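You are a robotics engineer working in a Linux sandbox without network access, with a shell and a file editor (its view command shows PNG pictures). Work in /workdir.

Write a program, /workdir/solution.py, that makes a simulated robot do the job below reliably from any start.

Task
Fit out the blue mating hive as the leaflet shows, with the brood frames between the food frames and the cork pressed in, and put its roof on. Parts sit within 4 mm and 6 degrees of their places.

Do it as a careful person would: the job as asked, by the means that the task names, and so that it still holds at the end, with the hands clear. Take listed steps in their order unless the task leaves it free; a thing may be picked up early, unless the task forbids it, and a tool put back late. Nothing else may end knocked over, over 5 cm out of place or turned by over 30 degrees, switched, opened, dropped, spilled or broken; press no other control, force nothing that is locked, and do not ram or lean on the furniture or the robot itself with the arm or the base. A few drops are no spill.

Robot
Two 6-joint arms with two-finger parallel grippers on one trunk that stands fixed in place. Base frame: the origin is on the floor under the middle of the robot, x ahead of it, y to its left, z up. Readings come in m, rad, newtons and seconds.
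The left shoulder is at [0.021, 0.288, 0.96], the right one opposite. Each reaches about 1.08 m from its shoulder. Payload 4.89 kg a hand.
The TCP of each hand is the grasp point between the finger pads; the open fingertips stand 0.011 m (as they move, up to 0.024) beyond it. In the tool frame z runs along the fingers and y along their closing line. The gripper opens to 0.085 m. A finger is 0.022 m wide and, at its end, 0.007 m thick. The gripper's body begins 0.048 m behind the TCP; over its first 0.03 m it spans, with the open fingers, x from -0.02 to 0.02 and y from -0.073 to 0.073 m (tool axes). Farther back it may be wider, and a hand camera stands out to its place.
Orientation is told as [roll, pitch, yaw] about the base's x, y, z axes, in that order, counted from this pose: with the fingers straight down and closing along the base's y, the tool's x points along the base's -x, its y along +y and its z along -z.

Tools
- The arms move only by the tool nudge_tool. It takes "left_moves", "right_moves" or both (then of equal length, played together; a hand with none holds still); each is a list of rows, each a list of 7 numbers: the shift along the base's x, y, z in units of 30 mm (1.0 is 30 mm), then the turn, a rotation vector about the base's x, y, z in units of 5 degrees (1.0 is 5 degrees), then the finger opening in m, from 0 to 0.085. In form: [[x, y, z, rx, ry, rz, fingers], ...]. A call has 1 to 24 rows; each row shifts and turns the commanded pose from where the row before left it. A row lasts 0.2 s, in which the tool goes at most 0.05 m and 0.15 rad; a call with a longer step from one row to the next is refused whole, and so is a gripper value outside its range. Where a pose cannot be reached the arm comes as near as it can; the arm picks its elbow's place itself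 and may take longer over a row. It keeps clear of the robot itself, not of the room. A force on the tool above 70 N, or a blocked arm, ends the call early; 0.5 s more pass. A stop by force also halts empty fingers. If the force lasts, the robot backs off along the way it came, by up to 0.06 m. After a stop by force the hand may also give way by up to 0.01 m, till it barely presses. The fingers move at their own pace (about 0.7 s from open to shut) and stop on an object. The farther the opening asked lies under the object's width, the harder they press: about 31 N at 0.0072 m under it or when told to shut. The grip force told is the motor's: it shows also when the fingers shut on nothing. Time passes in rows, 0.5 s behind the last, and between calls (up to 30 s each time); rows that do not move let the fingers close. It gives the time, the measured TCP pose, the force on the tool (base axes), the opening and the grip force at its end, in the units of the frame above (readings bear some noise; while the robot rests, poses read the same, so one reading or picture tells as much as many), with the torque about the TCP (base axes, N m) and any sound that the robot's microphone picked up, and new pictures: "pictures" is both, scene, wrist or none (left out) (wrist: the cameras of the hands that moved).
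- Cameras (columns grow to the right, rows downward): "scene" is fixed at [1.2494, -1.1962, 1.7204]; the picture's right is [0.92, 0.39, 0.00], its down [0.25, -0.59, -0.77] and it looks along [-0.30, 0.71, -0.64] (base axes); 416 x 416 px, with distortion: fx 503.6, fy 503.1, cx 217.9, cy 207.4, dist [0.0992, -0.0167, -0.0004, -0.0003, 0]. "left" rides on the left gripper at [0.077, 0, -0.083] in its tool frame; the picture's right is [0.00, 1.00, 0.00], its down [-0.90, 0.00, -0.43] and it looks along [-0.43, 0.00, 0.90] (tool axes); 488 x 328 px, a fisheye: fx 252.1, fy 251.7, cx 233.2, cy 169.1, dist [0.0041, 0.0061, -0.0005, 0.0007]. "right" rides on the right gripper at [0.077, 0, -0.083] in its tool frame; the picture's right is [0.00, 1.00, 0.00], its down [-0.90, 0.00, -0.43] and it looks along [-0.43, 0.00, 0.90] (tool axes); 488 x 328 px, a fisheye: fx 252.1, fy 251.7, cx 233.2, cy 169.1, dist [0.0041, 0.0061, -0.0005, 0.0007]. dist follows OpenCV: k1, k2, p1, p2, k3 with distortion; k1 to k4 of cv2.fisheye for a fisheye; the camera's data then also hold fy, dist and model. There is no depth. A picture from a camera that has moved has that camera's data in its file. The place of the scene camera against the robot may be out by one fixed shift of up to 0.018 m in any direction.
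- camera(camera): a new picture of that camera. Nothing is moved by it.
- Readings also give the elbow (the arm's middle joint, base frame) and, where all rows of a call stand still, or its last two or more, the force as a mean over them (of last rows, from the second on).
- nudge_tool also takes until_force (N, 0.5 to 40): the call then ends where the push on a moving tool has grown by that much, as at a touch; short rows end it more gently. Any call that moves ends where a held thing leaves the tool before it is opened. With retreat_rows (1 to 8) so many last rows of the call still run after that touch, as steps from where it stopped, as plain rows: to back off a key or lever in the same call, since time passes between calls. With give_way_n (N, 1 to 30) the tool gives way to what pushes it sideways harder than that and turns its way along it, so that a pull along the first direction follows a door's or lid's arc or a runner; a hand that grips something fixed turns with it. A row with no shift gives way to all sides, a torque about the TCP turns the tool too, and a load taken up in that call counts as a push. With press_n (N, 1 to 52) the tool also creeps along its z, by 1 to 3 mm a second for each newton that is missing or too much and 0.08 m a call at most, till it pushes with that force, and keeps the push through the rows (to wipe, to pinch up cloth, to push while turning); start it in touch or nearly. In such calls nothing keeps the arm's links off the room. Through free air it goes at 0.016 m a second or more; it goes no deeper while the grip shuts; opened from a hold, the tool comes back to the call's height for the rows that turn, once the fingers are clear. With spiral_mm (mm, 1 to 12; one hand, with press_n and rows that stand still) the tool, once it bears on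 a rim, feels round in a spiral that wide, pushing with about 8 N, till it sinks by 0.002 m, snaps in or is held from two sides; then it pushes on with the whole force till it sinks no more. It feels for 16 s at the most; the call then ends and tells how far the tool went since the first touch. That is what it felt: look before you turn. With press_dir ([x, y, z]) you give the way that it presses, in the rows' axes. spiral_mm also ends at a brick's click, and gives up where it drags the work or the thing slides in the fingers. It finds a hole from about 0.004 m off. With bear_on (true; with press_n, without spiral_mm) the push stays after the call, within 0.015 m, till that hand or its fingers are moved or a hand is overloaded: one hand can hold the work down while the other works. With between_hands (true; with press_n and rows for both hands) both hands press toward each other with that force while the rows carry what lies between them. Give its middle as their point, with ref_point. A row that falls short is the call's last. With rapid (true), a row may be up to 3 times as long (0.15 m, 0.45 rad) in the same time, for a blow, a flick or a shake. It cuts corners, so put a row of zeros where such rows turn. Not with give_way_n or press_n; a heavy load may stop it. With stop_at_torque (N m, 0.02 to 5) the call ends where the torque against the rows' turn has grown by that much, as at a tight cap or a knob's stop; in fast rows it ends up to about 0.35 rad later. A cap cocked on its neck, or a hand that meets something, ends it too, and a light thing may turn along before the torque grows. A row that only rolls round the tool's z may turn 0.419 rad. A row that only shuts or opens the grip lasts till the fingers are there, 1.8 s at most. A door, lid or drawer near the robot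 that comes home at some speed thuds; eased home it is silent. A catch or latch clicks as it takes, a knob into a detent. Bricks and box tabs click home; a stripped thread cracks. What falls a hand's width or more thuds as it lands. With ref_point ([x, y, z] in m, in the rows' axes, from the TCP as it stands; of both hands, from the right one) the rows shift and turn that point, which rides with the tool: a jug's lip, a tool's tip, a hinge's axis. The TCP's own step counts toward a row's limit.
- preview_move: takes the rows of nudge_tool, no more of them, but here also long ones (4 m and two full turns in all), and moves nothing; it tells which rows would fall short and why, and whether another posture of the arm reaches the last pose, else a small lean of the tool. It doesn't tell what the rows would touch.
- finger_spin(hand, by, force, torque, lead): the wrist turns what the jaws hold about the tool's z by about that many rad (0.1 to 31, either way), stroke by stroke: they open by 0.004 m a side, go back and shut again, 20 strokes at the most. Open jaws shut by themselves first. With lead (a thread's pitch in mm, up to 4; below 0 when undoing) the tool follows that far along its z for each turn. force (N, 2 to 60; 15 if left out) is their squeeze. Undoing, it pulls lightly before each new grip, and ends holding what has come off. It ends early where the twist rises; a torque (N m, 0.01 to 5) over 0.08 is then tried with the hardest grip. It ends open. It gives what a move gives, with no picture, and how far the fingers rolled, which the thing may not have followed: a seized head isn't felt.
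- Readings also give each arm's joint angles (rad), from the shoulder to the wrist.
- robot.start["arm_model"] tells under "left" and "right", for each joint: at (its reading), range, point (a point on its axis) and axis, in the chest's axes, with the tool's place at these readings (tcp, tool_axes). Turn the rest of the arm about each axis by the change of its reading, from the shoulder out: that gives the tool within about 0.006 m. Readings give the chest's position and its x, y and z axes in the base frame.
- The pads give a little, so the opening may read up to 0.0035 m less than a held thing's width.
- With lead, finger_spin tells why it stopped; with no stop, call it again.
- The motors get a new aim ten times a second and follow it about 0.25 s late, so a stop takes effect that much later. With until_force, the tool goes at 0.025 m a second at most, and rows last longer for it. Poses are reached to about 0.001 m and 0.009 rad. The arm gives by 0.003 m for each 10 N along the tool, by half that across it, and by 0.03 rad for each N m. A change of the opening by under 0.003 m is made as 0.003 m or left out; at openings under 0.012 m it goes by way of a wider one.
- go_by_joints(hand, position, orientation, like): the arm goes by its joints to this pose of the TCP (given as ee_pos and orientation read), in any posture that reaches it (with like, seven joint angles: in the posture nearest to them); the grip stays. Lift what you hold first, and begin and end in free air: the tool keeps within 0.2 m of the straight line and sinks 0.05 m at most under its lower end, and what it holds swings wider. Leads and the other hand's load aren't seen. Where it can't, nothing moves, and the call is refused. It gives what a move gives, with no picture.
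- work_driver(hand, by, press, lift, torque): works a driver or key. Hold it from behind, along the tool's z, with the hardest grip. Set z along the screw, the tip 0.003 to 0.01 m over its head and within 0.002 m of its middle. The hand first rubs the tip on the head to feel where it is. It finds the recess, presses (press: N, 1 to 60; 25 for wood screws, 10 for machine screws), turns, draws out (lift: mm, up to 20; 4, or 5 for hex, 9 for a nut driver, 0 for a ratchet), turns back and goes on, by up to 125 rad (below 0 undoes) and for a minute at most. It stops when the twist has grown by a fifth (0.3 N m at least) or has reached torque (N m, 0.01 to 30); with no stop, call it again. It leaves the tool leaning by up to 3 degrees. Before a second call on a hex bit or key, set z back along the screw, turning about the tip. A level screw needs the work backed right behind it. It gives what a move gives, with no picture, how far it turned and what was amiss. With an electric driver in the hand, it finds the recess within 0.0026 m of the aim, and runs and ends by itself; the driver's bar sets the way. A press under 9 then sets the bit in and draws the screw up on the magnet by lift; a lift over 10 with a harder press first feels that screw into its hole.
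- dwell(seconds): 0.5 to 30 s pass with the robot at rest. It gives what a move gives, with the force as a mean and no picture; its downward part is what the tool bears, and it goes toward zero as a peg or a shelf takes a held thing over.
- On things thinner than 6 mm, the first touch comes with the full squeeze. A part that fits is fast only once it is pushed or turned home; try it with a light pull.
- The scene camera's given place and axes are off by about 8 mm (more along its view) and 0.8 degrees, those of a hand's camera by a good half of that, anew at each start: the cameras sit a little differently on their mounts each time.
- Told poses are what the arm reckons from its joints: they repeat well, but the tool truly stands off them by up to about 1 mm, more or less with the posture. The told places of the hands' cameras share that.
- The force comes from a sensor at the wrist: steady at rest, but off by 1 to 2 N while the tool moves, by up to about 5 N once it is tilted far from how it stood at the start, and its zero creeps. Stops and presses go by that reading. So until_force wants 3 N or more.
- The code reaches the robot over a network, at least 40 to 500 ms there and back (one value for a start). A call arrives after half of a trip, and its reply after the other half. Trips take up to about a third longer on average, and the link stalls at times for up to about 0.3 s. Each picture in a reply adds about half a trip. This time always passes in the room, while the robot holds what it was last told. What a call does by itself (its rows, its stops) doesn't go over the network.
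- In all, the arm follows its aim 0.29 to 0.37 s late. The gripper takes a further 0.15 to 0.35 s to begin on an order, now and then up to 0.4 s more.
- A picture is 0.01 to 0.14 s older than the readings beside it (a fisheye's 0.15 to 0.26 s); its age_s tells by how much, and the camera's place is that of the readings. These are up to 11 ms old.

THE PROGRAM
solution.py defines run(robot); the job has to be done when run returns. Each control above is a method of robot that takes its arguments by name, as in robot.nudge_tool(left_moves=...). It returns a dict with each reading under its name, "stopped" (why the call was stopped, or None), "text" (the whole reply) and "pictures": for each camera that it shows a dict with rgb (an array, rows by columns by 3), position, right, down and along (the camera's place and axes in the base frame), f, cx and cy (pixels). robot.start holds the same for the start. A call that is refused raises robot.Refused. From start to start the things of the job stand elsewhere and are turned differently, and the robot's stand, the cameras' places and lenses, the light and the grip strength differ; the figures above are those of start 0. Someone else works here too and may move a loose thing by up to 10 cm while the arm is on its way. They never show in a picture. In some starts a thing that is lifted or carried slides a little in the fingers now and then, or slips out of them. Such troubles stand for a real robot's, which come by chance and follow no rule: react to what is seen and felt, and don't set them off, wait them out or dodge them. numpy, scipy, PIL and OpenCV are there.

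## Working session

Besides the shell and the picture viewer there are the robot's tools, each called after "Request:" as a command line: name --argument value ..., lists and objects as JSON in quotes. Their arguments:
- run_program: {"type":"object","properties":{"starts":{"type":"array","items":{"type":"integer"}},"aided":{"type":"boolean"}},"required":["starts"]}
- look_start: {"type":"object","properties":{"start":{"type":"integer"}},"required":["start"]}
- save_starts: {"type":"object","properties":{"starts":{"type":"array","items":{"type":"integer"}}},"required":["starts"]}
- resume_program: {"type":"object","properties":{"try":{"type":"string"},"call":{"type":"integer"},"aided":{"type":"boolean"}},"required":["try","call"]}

Start 0 reads:
time_s: 0.0
left_ee_pos: [0.5427, 0.1398, 1.1305]
left_orientation: [0.0, 0.0, 0.0]
left_force: [0.0, 0.0, 0.0]
left_moment: [0.0, 0.0, 0.0]
left_finger_gap: 0.0853
left_gripper_force: 0.1
left_joint angles: [0.283, 0.119, 0.0, 1.477, 1.595, 1.571, 0.283]
left_elbow: [0.1061, 0.399, 1.382]
right_ee_pos: [0.497, -0.347, 1.0732]
right_orientation: [0.0, -0.005, 0.0]
right_force: [0.0, 0.0, 0.0]
right_moment: [0.0, 0.0, 0.0]
right_finger_gap: 0.0853
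right_gripper_force: 0.1
right_joint angles: [-0.143, -0.155, 0.0, 1.892, 1.742, 1.571, -0.141]
right_elbow: [-0.004, -0.4041, 1.3801]
chest position: [-0.0002, 0.0001, 0.9603]
chest axes: [[1.0, 0.0002, 0.0], [-0.0002, 1.0, 0.0], [0.0, 0.0, 1.0]]
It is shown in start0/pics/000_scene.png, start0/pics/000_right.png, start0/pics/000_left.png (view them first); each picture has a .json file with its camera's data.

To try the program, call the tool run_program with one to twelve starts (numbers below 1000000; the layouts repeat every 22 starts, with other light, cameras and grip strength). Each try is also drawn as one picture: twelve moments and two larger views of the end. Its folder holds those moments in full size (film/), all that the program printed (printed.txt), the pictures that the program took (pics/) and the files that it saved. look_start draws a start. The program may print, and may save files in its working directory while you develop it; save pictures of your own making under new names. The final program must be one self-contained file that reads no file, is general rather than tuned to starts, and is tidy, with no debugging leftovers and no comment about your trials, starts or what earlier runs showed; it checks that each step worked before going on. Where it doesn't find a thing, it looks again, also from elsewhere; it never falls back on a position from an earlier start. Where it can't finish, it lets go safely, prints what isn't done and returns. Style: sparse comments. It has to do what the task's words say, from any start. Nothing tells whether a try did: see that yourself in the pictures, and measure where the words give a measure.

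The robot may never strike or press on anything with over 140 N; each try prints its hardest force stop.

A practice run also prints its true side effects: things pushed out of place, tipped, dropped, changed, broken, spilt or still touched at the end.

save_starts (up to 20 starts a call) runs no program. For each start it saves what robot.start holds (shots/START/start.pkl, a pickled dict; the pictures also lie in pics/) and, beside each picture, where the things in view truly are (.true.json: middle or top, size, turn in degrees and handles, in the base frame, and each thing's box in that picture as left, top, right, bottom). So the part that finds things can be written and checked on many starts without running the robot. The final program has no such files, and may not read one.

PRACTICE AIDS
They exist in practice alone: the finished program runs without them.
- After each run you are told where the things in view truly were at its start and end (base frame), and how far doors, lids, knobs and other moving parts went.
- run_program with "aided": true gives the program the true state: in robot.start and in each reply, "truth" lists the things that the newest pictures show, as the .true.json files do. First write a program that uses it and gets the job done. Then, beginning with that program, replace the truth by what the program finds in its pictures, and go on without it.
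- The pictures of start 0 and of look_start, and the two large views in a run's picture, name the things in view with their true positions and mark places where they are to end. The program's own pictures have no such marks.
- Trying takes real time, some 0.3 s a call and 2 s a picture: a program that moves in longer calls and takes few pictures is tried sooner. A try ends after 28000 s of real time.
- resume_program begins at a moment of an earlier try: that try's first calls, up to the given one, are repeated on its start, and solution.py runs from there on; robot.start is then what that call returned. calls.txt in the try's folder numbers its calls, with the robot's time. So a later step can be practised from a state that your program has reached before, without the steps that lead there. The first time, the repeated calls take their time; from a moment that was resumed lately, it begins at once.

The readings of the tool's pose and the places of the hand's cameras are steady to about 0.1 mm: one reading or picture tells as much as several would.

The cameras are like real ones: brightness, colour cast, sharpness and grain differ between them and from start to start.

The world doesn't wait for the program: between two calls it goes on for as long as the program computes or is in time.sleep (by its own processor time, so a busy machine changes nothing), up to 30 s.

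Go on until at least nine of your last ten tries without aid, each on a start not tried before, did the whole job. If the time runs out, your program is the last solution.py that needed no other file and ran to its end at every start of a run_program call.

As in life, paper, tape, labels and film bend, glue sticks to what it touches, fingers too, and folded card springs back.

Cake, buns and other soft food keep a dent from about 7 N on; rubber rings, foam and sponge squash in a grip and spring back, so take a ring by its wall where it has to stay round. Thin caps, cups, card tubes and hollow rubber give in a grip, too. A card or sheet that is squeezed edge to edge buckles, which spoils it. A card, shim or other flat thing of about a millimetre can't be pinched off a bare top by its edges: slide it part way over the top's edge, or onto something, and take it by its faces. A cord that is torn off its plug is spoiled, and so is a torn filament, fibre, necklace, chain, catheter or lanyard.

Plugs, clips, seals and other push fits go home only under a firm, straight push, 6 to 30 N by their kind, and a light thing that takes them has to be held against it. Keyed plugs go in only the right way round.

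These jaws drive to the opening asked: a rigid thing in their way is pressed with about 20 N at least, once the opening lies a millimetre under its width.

```bash
cd /workdir; ls -laR . | head -50; cat start0/pics/*.json; nproc; free -g; python3 -c "import cv2,scipy,numpy,sys;print(sys.version,cv2.__version__,scipy.__version__,numpy.__version__)"
```

```text
.:
total 16
drwxr-xr-x  4 agent agent 4096 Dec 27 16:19 .
drwxr-xr-x 22 root  root  4096 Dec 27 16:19 ..
drwxr-xr-x  2 agent agent 4096 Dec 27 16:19 pics
drwxr-xr-x  3 agent agent 4096 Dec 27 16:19 start0

./pics:
total 8
drwxr-xr-x 2 agent agent 4096 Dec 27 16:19 .
drwxr-xr-x 4 agent agent 4096 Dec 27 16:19 ..

./start0:
total 12
drwxr-xr-x 3 agent agent 4096 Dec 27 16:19 .
drwxr-xr-x 4 agent agent 4096 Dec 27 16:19 ..
drwxr-xr-x 2 agent agent 4096 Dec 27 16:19 pics

./start0/pics:
total 852
drwxr-xr-x 2 agent agent   4096 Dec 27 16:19 .
drwxr-xr-x 3 agent agent   4096 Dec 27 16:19 ..
-rw-r--r-- 1 agent agent    271 Jan  1  1970 000_left.json
-rw-r--r-- 1 agent agent 274649 Jan  1  1970 000_left.png
-rw-r--r-- 1 agent agent    271 Jan  1  1970 000_right.json
-rw-r--r-- 1 agent agent 289022 Jan  1  1970 000_right.png
-rw-r--r-- 1 agent agent    277 Jan  1  1970 000_scene.json
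-rw-r--r-- 1 agent agent 278639 Jan  1  1970 000_scene.png
{"position": [0.4651, 0.1395, 1.2132], "right": [-0.0002, 1.0, -0.0004], "down": [0.9025, 0.0004, 0.4307], "along": [0.4307, -0.0003, -0.9025], "f": 252.1, "cx": 233.2, "cy": 169.1, "fy": 251.7, "dist": [0.0041, 0.0061, -0.0005, 0.0007], "model": "fisheye", "age_s": 0.2}{"position": [0.4197, -0.348, 1.155], "right": [0.0007, 1.0, 0.0001], "down": [0.9007, -0.0006, 0.4345], "along": [0.4345, -0.0002, -0.9007], "f": 252.1, "cx": 233.2, "cy": 169.1, "fy": 251.7, "dist": [0.0041, 0.0061, -0.0005, 0.0007], "model": "fisheye", "age_s": 0.195}{"position": [1.2494, -1.1962, 1.7204], "right": [0.9222, 0.3866, 0.0], "down": [0.2478, -0.5911, -0.7676], "along": [-0.2968, 0.7079, -0.641], "f": 503.6, "cx": 217.9, "cy": 207.4, "fy": 503.1, "dist": [0.0992, -0.0167, -0.0004, -0.0003, 0], "model": "radial", "age_s": 0.089}2
               total        used        free      shared  buff/cache   available
Mem:               3           0           3           0           0           3
Swap:              0           0           0
3.13.15 (main, Aug  5 2026, 12:25:43) [GCC 15.3.0] 4.12.0 1.16.1 2.3.5
```

View /workdir/start0/pics/000_scene.png

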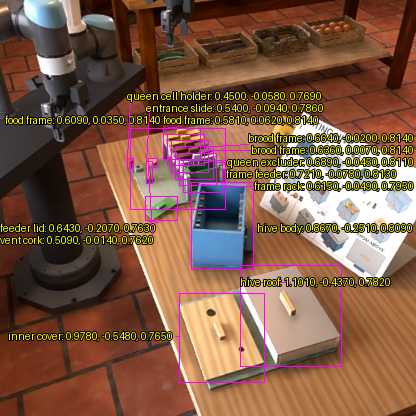

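View /workdir/start0/pics/000_right.png

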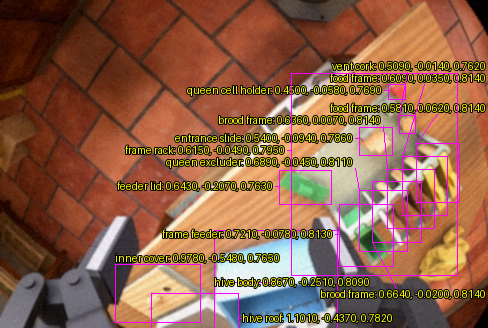

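View /workdir/start0/pics/000_left.png

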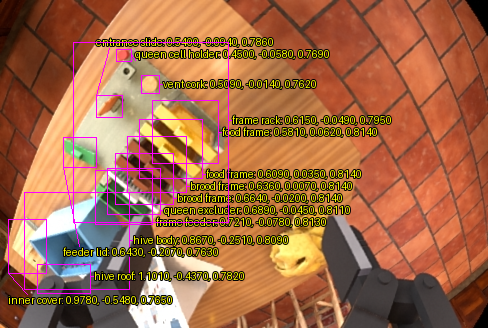

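Request:
save_starts --starts '[0,1,2,3,4,5,6,7,8,9,10,11,12,13,14,15,16,17,18,19]'

```text
shots/0: start.pkl, pics/000_scene.true.json, pics/000_right.true.json, pics/000_left.true.json
shots/1: start.pkl, pics/000_scene.true.json, pics/000_right.true.json, pics/000_left.true.json
shots/2: start.pkl, pics/000_scene.true.json, pics/000_right.true.json, pics/000_left.true.json
shots/3: start.pkl, pics/000_scene.true.json, pics/000_right.true.json, pics/000_left.true.json
shots/4: start.pkl, pics/000_scene.true.json, pics/000_right.true.json, pics/000_left.true.json
shots/5: start.pkl, pics/000_scene.true.json, pics/000_right.true.json, pics/000_left.true.json
shots/6: start.pkl, pics/000_scene.true.json, pics/000_right.true.json, pics/000_left.true.json
shots/7: start.pkl, pics/000_scene.true.json, pics/000_right.true.json, pics/000_left.true.json
shots/8: start.pkl, pics/000_scene.true.json, pics/000_right.true.json, pics/000_left.true.json
shots/9: start.pkl, pics/000_scene.true.json, pics/000_right.true.json, pics/000_left.true.json
shots/10: start.pkl, pics/000_scene.true.json, pics/000_right.true.json, pics/000_left.true.json
shots/11: start.pkl, pics/000_scene.true.json, pics/000_right.true.json, pics/000_left.true.json
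shots/12: start.pkl, pics/000_scene.true.json, pics/000_right.true.json, pics/000_left.true.json
shots/13: start.pkl, pics/000_scene.true.json, pics/000_right.true.json, pics/000_left.true.json
shots/14: start.pkl, pics/000_scene.true.json, pics/000_right.true.json, pics/000_left.true.json
shots/15: start.pkl, pics/000_scene.true.json, pics/000_right.true.json, pics/000_left.true.json
shots/16: start.pkl, pics/000_scene.true.json, pics/000_right.true.json, pics/000_left.true.json
shots/17: start.pkl, pics/000_scene.true.json, pics/000_right.true.json, pics/000_left.true.json
shots/18: start.pkl, pics/000_scene.true.json, pics/000_right.true.json, pics/000_left.true.json
shots/19: start.pkl, pics/000_scene.true.json, pics/000_right.true.json, pics/000_left.true.json
```

Request:
look_start --start 1

```text
time_s: 0.0
left_ee_pos: [0.5476, 0.1206, 1.1206]
left_orientation: [0.0, 0.0, 0.0]
left_force: [0.0, 0.0, 0.0]
left_moment: [0.0, 0.0, 0.0]
left_finger_gap: 0.0853
left_gripper_force: 0.1
left_joint angles: [0.314, 0.154, 0.0, 1.463, 1.614, 1.571, 0.314]
left_elbow: [0.1191, 0.3932, 1.3799]
right_ee_pos: [0.4725, -0.3759, 1.0813]
right_orientation: [0.005, 0.0, 0.002]
right_force: [0.0, 0.0, 0.0]
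right_moment: [0.0, 0.0, 0.0]
right_finger_gap: 0.0853
right_gripper_force: 0.1
right_joint angles: [-0.225, -0.229, 0.0, 1.929, 1.698, 1.566, -0.229]
right_elbow: [-0.0319, -0.3921, 1.374]
chest position: [-0.0, -0.0002, 0.9598]
chest axes: [[1.0, 0.0002, 0.0], [-0.0002, 1.0, 0.0], [0.0, 0.0, 1.0]]
pictures: runs/002_start1/pics/000_scene.png, runs/002_start1/pics/000_right.png, runs/002_start1/pics/000_left.png
```

```bash
cd /workdir; ls -R shots/0 runs; python3 -c "
import json,pickle
print(json.dumps(json.load(open('shots/0/pics/000_scene.true.json')),indent=0).replace('\n',' '))
d=pickle.load(open('shots/0/start.pkl','rb'))
for k,v in d.items():
    if k=='pictures':
        for c,p in v.items(): print(c,{a:(b if a!='rgb' else b.shape) for a,b in p.items()})
    else: print(k,':',v)
"
```

```text
runs:
002_start1

runs/002_start1:
pics

runs/002_start1/pics:
000_left.json
000_left.png
000_right.json
000_right.png
000_scene.json
000_scene.png

shots/0:
pics
start.pkl

shots/0/pics:
000_left.json
000_left.png
000_left.true.json
000_right.json
000_right.png
000_right.true.json
000_scene.json
000_scene.png
000_scene.true.json
{ "time_s": 0.0, "things": [ { "name": "hive body", "centre": [ 0.867, -0.251, 0.809 ], "size": [ 0.204, 0.158, 0.128 ], "yaw": 109.0, "tilt": 0, "foot_top_z": [ 0.745, 0.873 ], "box": [ 191, 182, 253, 269 ] }, { "name": "frame feeder", "centre": [ 0.721, -0.078, 0.813 ], "size": [ 0.038, 0.118, 0.068 ], "yaw": -45.0, "tilt": 0, "foot_top_z": [ 0.779, 0.847 ], "box": [ 183, 160, 222, 192 ] }, { "name": "queen excluder", "centre": [ 0.689, -0.045, 0.811 ], "size": [ 0.008, 0.118, 0.105 ], "yaw": -45.0, "tilt": 0, "foot_top_z": [ 0.759, 0.864 ], "box": [ 179, 153, 216, 185 ] }, { "name": "food frame", "centre": [ 0.581, 0.062, 0.814 ], "size": [ 0.02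, 0.118, 0.1 ], "yaw": -45.0, "tilt": 0, "foot_top_z": [ 0.764, 0.864 ], "box": [ 163, 128, 200, 159 ] }, { "name": "brood frame", "centre": [ 0.636, 0.007, 0.814 ], "size": [ 0.02, 0.118, 0.1 ], "yaw": -45.0, "tilt": 0, "foot_top_z": [ 0.764, 0.864 ], "box": [ 171, 140, 208, 172 ] }, { "name": "brood frame", "centre": [ 0.664, -0.02, 0.814 ], "size": [ 0.02, 0.118, 0.1 ], "yaw": -45.0, "tilt": 0, "foot_top_z": [ 0.764, 0.864 ], "box": [ 175, 146, 213, 179 ] }, { "name": "food frame", "centre": [ 0.609, 0.035, 0.814 ], "size": [ 0.02, 0.118, 0.1 ], "yaw": -45.0, "tilt": 0, "foot_top_z": [ 0.764, 0.864 ], "box": [ 167, 134, 204, 165 ] }, { "name": "feeder lid", "centre": [ 0.643, -0.207, 0.763 ], "size": [ 0.038, 0.092, 0.023 ], "yaw": -22.0, "tilt": 14, "foot_top_z": [ 0.743, 0.783 ], "box": [ 145, 196, 177, 220 ] }, { "name": "entrance slide", "centre": [ 0.54, -0.094, 0.786 ], "size": [ 0.04, 0.005, 0.066 ], "yaw": -45.0, "tilt": 0, "foot_top_z": [ 0.753, 0.819 ], "box": [ 146, 161, 152, 183 ] }, { "name": "inner cover", "centre": [ 0.978, -0.548, 0.765 ], "size": [ 0.204, 0.132, 0.025 ], "yaw": -48.0, "tilt": 0, "foot_top_z": [ 0.753, 0.778 ], "box": [ 179, 293, 264, 382 ] }, { "name": "queen cell holder", "centre": [ 0.45, -0.058, 0.769 ], "size": [ 0.02, 0.02, 0.032 ], "yaw": -98.0, "tilt": 0, "foot_top_z": [ 0.753, 0.785 ], "box": [ 127, 158, 133, 168 ] }, { "name": "hive roof", "centre": [ 1.101, -0.437, 0.782 ], "size": [ 0.223, 0.151, 0.058 ], "yaw": -48.0, "tilt": 0, "foot_top_z": [ 0.753, 0.811 ], "box": [ 240, 265, 341, 366 ] }, { "name": "vent cork", "centre": [ 0.509, -0.014, 0.762 ], "size": [ 0.03, 0.03, 0.019 ], "yaw": -45.0, "tilt": 0, "foot_top_z": [ 0.753, 0.772 ], "box": [ 148, 158, 157, 167 ] }, { "name": "frame rack", "centre": [ 0.615, -0.049, 0.795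 ], "size": [ 0.25, 0.25, 0.1 ], "yaw": -45.0, "tilt": 0, "foot_top_z": [ 0.745, 0.845 ], "box": [ 130, 128, 225, 209 ] } ] }
stopped : None
text : time_s: 0.0
left_ee_pos: [0.5427, 0.1398, 1.1305]
left_orientation: [0.0, 0.0, 0.0]
left_force: [0.0, 0.0, 0.0]
left_moment: [0.0, 0.0, 0.0]
left_finger_gap: 0.0853
left_gripper_force: 0.1
left_joint angles: [0.283, 0.119, 0.0, 1.477, 1.595, 1.571, 0.283]
left_elbow: [0.1061, 0.399, 1.382]
right_ee_pos: [0.497, -0.347, 1.0732]
right_orientation: [0.0, -0.005, 0.0]
right_force: [0.0, 0.0, 0.0]
right_moment: [0.0, 0.0, 0.0]
right_finger_gap: 0.0853
right_gripper_force: 0.1
right_joint angles: [-0.143, -0.155, 0.0, 1.892, 1.742, 1.571, -0.141]
right_elbow: [-0.004, -0.4041, 1.3801]
chest position: [-0.0002, 0.0001, 0.9603]
chest axes: [[1.0, 0.0002, 0.0], [-0.0002, 1.0, 0.0], [0.0, 0.0, 1.0]]
time_s : 0.0
left_ee_pos : [0.5427, 0.1398, 1.1305]
left_orientation : [0.0, 0.0, 0.0]
left_force : [0.0, 0.0, 0.0]
left_moment : [0.0, 0.0, 0.0]
left_finger_gap : 0.0853
left_gripper_force : 0.1
left_joint angles : [0.283, 0.119, 0.0, 1.477, 1.595, 1.571, 0.283]
left_elbow : [0.1061, 0.399, 1.382]
right_ee_pos : [0.497, -0.347, 1.0732]
right_orientation : [0.0, -0.005, 0.0]
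right_force : [0.0, 0.0, 0.0]
right_moment : [0.0, 0.0, 0.0]
right_finger_gap : 0.0853
right_gripper_force : 0.1
right_joint angles : [-0.143, -0.155, 0.0, 1.892, 1.742, 1.571, -0.141]
right_elbow : [-0.004, -0.4041, 1.3801]
chest position : [-0.0002, 0.0001, 0.9603]
chest axes : [[1.0, 0.0002, 0.0], [-0.0002, 1.0, 0.0], [0.0, 0.0, 1.0]]
scene {'position': array([ 1.2494, -1.1962,  1.7204]), 'right': array([0.9222, 0.3866, 0.    ]), 'down': array([ 0.2478, -0.5911, -0.7676]), 'along': array([-0.2968,  0.7079, -0.641 ]), 'f': 503.6, 'cx': 217.9, 'cy': 207.4, 'fy': 503.1, 'dist': array([ 0.0992, -0.0167, -0.0004, -0.0003,  0.    ]), 'model': 'radial', 'age_s': 0.089, 'rgb': (416, 416, 3)}
right {'position': array([ 0.4197, -0.348 ,  1.155 ]), 'right': array([7.e-04, 1.e+00, 1.e-04]), 'down': array([ 9.007e-01, -6.000e-04,  4.345e-01]), 'along': array([ 4.345e-01, -2.000e-04, -9.007e-01]), 'f': 252.1, 'cx': 233.2, 'cy': 169.1, 'fy': 251.7, 'dist': array([ 0.0041,  0.0061, -0.0005,  0.0007]), 'model': 'fisheye', 'age_s': 0.195, 'rgb': (328, 488, 3)}
left {'position': array([0.4651, 0.1395, 1.2132]), 'right': array([-2.e-04,  1.e+00, -4.e-04]), 'down': array([9.025e-01, 4.000e-04, 4.307e-01]), 'along': array([ 4.307e-01, -3.000e-04, -9.025e-01]), 'f': 252.1, 'cx': 233.2, 'cy': 169.1, 'fy': 251.7, 'dist': array([ 0.0041,  0.0061, -0.0005,  0.0007]), 'model': 'fisheye', 'age_s': 0.2, 'rgb': (328, 488, 3)}
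arm_model : {'left': {'at': [0.28344, 0.11798, 0.0, 1.4769, 1.59523, 1.5708, 0.28344], 'range': [[-2.96706, 2.96706], [-1.65806, 1.95477], [0.0, 0.0], [0.03491, 2.86234], [-1.15192, 4.76475], [-2.96706, 2.96706], [-3.05433, 3.05433]], 'point': [[0.06, 0.42, 0.0], [0.0214, 0.2875, 0.0], [0.0214, 0.2875, 0.0], [0.1061, 0.3993, 0.422], [0.4823, 0.2897, 0.4126], [0.4468, 0.1678, 0.4126], [0.5428, 0.1398, 0.3126]], 'axis': [[0.0, 0.0, -1.0], [0.2796, 0.9601, 0.0], [0.0, 0.0, 0.0], [0.2796, 0.9601, 0.0], [-0.2796, -0.9601, 0.0], [0.9601, -0.2796, 0.0003], [-0.0003, 0.0, 1.0]], 'slides': [False, False, False, False, False, False, False], 'tcp': [0.5429, 0.1398, 0.1706], 'tool_axes': [[-1.0, -0.0001, -0.0003], [-0.0001, 1.0, 0.0], [0.0003, 0.0, -1.0]]}, 'right': {'at': [-0.14242, -0.15464, 0.0, 1.89211, 1.74166, 1.57027, -0.14172], 'range': [[-2.96706, 2.96706], [-1.65806, 1.95477], [0.0, 0.0], [0.03491, 2.86234], [-1.15192, 4.76475], [-2.96706, 2.96706], [-3.05433, 3.05433]], 'point': [[0.06, -0.42, 0.0], [0.0796, -0.2834, 0.0], [0.0796, -0.2834, 0.0], [-0.0038, -0.4038, 0.4199], [0.3788, -0.4587, 0.3549], [0.3969, -0.3329, 0.3549], [0.4963, -0.3471, 0.2554]], 'axis': [[0.0, 0.0, 1.0], [0.142, 0.9899, 0.0], [0.0, 0.0, 0.0], [0.142, 0.9899, 0.0], [-0.142, -0.9899, 0.0], [-0.9899, 0.142, -0.0044], [0.0044, 0.0, -1.0]], 'slides': [False, False, False, False, False, False, False], 'tcp': [0.4969, -0.3471, 0.1133], 'tool_axes': [[-1.0, 0.0007, -0.0044], [0.0007, 1.0, 0.0], [0.0044, 0.0, -1.0]]}}
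```

Request:
save_starts --starts '[20,21,22,23]'

```text
shots/20: start.pkl, pics/000_scene.true.json, pics/000_right.true.json, pics/000_left.true.json
shots/21: start.pkl, pics/000_scene.true.json, pics/000_right.true.json, pics/000_left.true.json
shots/22: start.pkl, pics/000_scene.true.json, pics/000_right.true.json, pics/000_left.true.json
shots/23: start.pkl, pics/000_scene.true.json, pics/000_right.true.json, pics/000_left.true.json
```

```bash
cd /workdir; mkdir -p dev view; cat > dev/sheet.py <<'E'
import pickle,cv2,numpy as np
for cam in ['scene']:
  for part in range(3):
    ims=[]
    for s in range(part*8,part*8+8):
        d=pickle.load(open(f'shots/{s}/start.pkl','rb'))
        im=d['pictures'][cam]['rgb'][:,:,::-1].copy()
        cv2.putText(im,str(s),(5,20),0,0.7,(0,255,0),2)
        ims.append(im)
    cv2.imwrite(f'view/{cam}{part}.png',np.vstack([np.hstack(ims[:4]),np.hstack(ims[4:])]))
E
python3 dev/sheet.py; python3 -c "
import json
for s in range(24):
    seen={}
    for c in ['scene','left','right']:
        for t in json.load(open(f'shots/{s}/pics/000_{c}.true.json'))['things']:
            seen[(t['name'],tuple(t['centre']))]=t
    if s<3:
        print('---',s)
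        for t in seen.values(): print({k:v for k,v in t.items() if k!='box'})
"
```

```text
--- 0
{'name': 'hive body', 'centre': [0.867, -0.251, 0.809], 'size': [0.204, 0.158, 0.128], 'yaw': 109.0, 'tilt': 0, 'foot_top_z': [0.745, 0.873]}
{'name': 'frame feeder', 'centre': [0.721, -0.078, 0.813], 'size': [0.038, 0.118, 0.068], 'yaw': -45.0, 'tilt': 0, 'foot_top_z': [0.779, 0.847]}
{'name': 'queen excluder', 'centre': [0.689, -0.045, 0.811], 'size': [0.008, 0.118, 0.105], 'yaw': -45.0, 'tilt': 0, 'foot_top_z': [0.759, 0.864]}
{'name': 'food frame', 'centre': [0.581, 0.062, 0.814], 'size': [0.02, 0.118, 0.1], 'yaw': -45.0, 'tilt': 0, 'foot_top_z': [0.764, 0.864]}
{'name': 'brood frame', 'centre': [0.636, 0.007, 0.814], 'size': [0.02, 0.118, 0.1], 'yaw': -45.0, 'tilt': 0, 'foot_top_z': [0.764, 0.864]}
{'name': 'brood frame', 'centre': [0.664, -0.02, 0.814], 'size': [0.02, 0.118, 0.1], 'yaw': -45.0, 'tilt': 0, 'foot_top_z': [0.764, 0.864]}
{'name': 'food frame', 'centre': [0.609, 0.035, 0.814], 'size': [0.02, 0.118, 0.1], 'yaw': -45.0, 'tilt': 0, 'foot_top_z': [0.764, 0.864]}
{'name': 'feeder lid', 'centre': [0.643, -0.207, 0.763], 'size': [0.038, 0.092, 0.023], 'yaw': -22.0, 'tilt': 14, 'foot_top_z': [0.743, 0.783]}
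{'name': 'entrance slide', 'centre': [0.54, -0.094, 0.786], 'size': [0.04, 0.005, 0.066], 'yaw': -45.0, 'tilt': 0, 'foot_top_z': [0.753, 0.819]}
{'name': 'inner cover', 'centre': [0.978, -0.548, 0.765], 'size': [0.204, 0.132, 0.025], 'yaw': -48.0, 'tilt': 0, 'foot_top_z': [0.753, 0.778]}
{'name': 'queen cell holder', 'centre': [0.45, -0.058, 0.769], 'size': [0.02, 0.02, 0.032], 'yaw': -98.0, 'tilt': 0, 'foot_top_z': [0.753, 0.785]}
{'name': 'hive roof', 'centre': [1.101, -0.437, 0.782], 'size': [0.223, 0.151, 0.058], 'yaw': -48.0, 'tilt': 0, 'foot_top_z': [0.753, 0.811]}
{'name': 'vent cork', 'centre': [0.509, -0.014, 0.762], 'size': [0.03, 0.03, 0.019], 'yaw': -45.0, 'tilt': 0, 'foot_top_z': [0.753, 0.772]}
{'name': 'frame rack', 'centre': [0.615, -0.049, 0.795], 'size': [0.25, 0.25, 0.1], 'yaw': -45.0, 'tilt': 0, 'foot_top_z': [0.745, 0.845]}
--- 1
{'name': 'hive body', 'centre': [0.851, -0.188, 0.809], 'size': [0.204, 0.158, 0.128], 'yaw': 147.0, 'tilt': 0, 'foot_top_z': [0.745, 0.873]}
{'name': 'frame feeder', 'centre': [0.721, -0.078, 0.813], 'size': [0.038, 0.118, 0.068], 'yaw': -45.0, 'tilt': 0, 'foot_top_z': [0.779, 0.847]}
{'name': 'queen excluder', 'centre': [0.689, -0.045, 0.811], 'size': [0.008, 0.118, 0.105], 'yaw': -45.0, 'tilt': 0, 'foot_top_z': [0.759, 0.864]}
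{'name': 'food frame', 'centre': [0.581, 0.062, 0.814], 'size': [0.02, 0.118, 0.1], 'yaw': -45.0, 'tilt': 0, 'foot_top_z': [0.764, 0.864]}
{'name': 'brood frame', 'centre': [0.636, 0.007, 0.814], 'size': [0.02, 0.118, 0.1], 'yaw': -45.0, 'tilt': 0, 'foot_top_z': [0.764, 0.864]}
{'name': 'brood frame', 'centre': [0.664, -0.02, 0.814], 'size': [0.02, 0.118, 0.1], 'yaw': -45.0, 'tilt': 0, 'foot_top_z': [0.764, 0.864]}
{'name': 'food frame', 'centre': [0.609, 0.035, 0.814], 'size': [0.02, 0.118, 0.1], 'yaw': -45.0, 'tilt': 0, 'foot_top_z': [0.764, 0.864]}
{'name': 'feeder lid', 'centre': [0.6, -0.199, 0.764], 'size': [0.038, 0.092, 0.023], 'yaw': 145.0, 'tilt': 0, 'foot_top_z': [0.753, 0.776]}
{'name': 'entrance slide', 'centre': [0.54, -0.094, 0.786], 'size': [0.04, 0.005, 0.066], 'yaw': -45.0, 'tilt': 0, 'foot_top_z': [0.753, 0.819]}
{'name': 'inner cover', 'centre': [1.065, -0.603, 0.765], 'size': [0.204, 0.132, 0.025], 'yaw': -23.0, 'tilt': 0, 'foot_top_z': [0.753, 0.778]}
{'name': 'queen cell holder', 'centre': [0.614, -0.097, 0.769], 'size': [0.02, 0.02, 0.032], 'yaw': 24.0, 'tilt': 0, 'foot_top_z': [0.753, 0.785]}
{'name': 'hive roof', 'centre': [1.13, -0.45, 0.782], 'size': [0.223, 0.151, 0.058], 'yaw': -23.0, 'tilt': 0, 'foot_top_z': [0.753, 0.811]}
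{'name': 'vent cork', 'centre': [0.509, -0.014, 0.762], 'size': [0.03, 0.03, 0.019], 'yaw': -45.0, 'tilt': 0, 'foot_top_z': [0.753, 0.772]}
{'name': 'frame rack', 'centre': [0.615, -0.049, 0.795], 'size': [0.25, 0.25, 0.1], 'yaw': -45.0, 'tilt': 0, 'foot_top_z': [0.745, 0.845]}
--- 2
{'name': 'hive body', 'centre': [0.84, -0.268, 0.809], 'size': [0.204, 0.158, 0.128], 'yaw': -164.0, 'tilt': 0, 'foot_top_z': [0.745, 0.873]}
{'name': 'frame feeder', 'centre': [0.686, -0.113, 0.813], 'size': [0.038, 0.118, 0.068], 'yaw': -45.0, 'tilt': 0, 'foot_top_z': [0.779, 0.847]}
{'name': 'queen excluder', 'centre': [0.653, -0.08, 0.811], 'size': [0.008, 0.118, 0.105], 'yaw': -45.0, 'tilt': 0, 'foot_top_z': [0.759, 0.864]}
{'name': 'food frame', 'centre': [0.546, 0.027, 0.814], 'size': [0.02, 0.118, 0.1], 'yaw': -45.0, 'tilt': 0, 'foot_top_z': [0.764, 0.864]}
{'name': 'brood frame', 'centre': [0.601, -0.028, 0.814], 'size': [0.02, 0.118, 0.1], 'yaw': -45.0, 'tilt': 0, 'foot_top_z': [0.764, 0.864]}
{'name': 'brood frame', 'centre': [0.629, -0.056, 0.814], 'size': [0.02, 0.118, 0.1], 'yaw': -45.0, 'tilt': 0, 'foot_top_z': [0.764, 0.864]}
{'name': 'food frame', 'centre': [0.573, -0.001, 0.814], 'size': [0.02, 0.118, 0.1], 'yaw': -45.0, 'tilt': 0, 'foot_top_z': [0.764, 0.864]}
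{'name': 'feeder lid', 'centre': [0.546, -0.236, 0.764], 'size': [0.038, 0.092, 0.023], 'yaw': 110.0, 'tilt': 10, 'foot_top_z': [0.744, 0.783]}
{'name': 'entrance slide', 'centre': [0.504, -0.129, 0.786], 'size': [0.04, 0.005, 0.066], 'yaw': -45.0, 'tilt': 0, 'foot_top_z': [0.753, 0.819]}
{'name': 'inner cover', 'centre': [0.921, -0.577, 0.765], 'size': [0.204, 0.132, 0.025], 'yaw': 115.0, 'tilt': 0, 'foot_top_z': [0.753, 0.778]}
{'name': 'queen cell holder', 'centre': [0.624, -0.172, 0.769], 'size': [0.02, 0.02, 0.032], 'yaw': -56.0, 'tilt': 0, 'foot_top_z': [0.753, 0.785]}
{'name': 'hive roof', 'centre': [1.079, -0.476, 0.782], 'size': [0.223, 0.151, 0.058], 'yaw': -49.0, 'tilt': 0, 'foot_top_z': [0.753, 0.811]}
{'name': 'vent cork', 'centre': [0.474, -0.049, 0.762], 'size': [0.03, 0.03, 0.019], 'yaw': -45.0, 'tilt': 0, 'foot_top_z': [0.753, 0.772]}
{'name': 'frame rack', 'centre': [0.58, -0.085, 0.795], 'size': [0.25, 0.25, 0.1], 'yaw': -45.0, 'tilt': 0, 'foot_top_z': [0.745, 0.845]}
```

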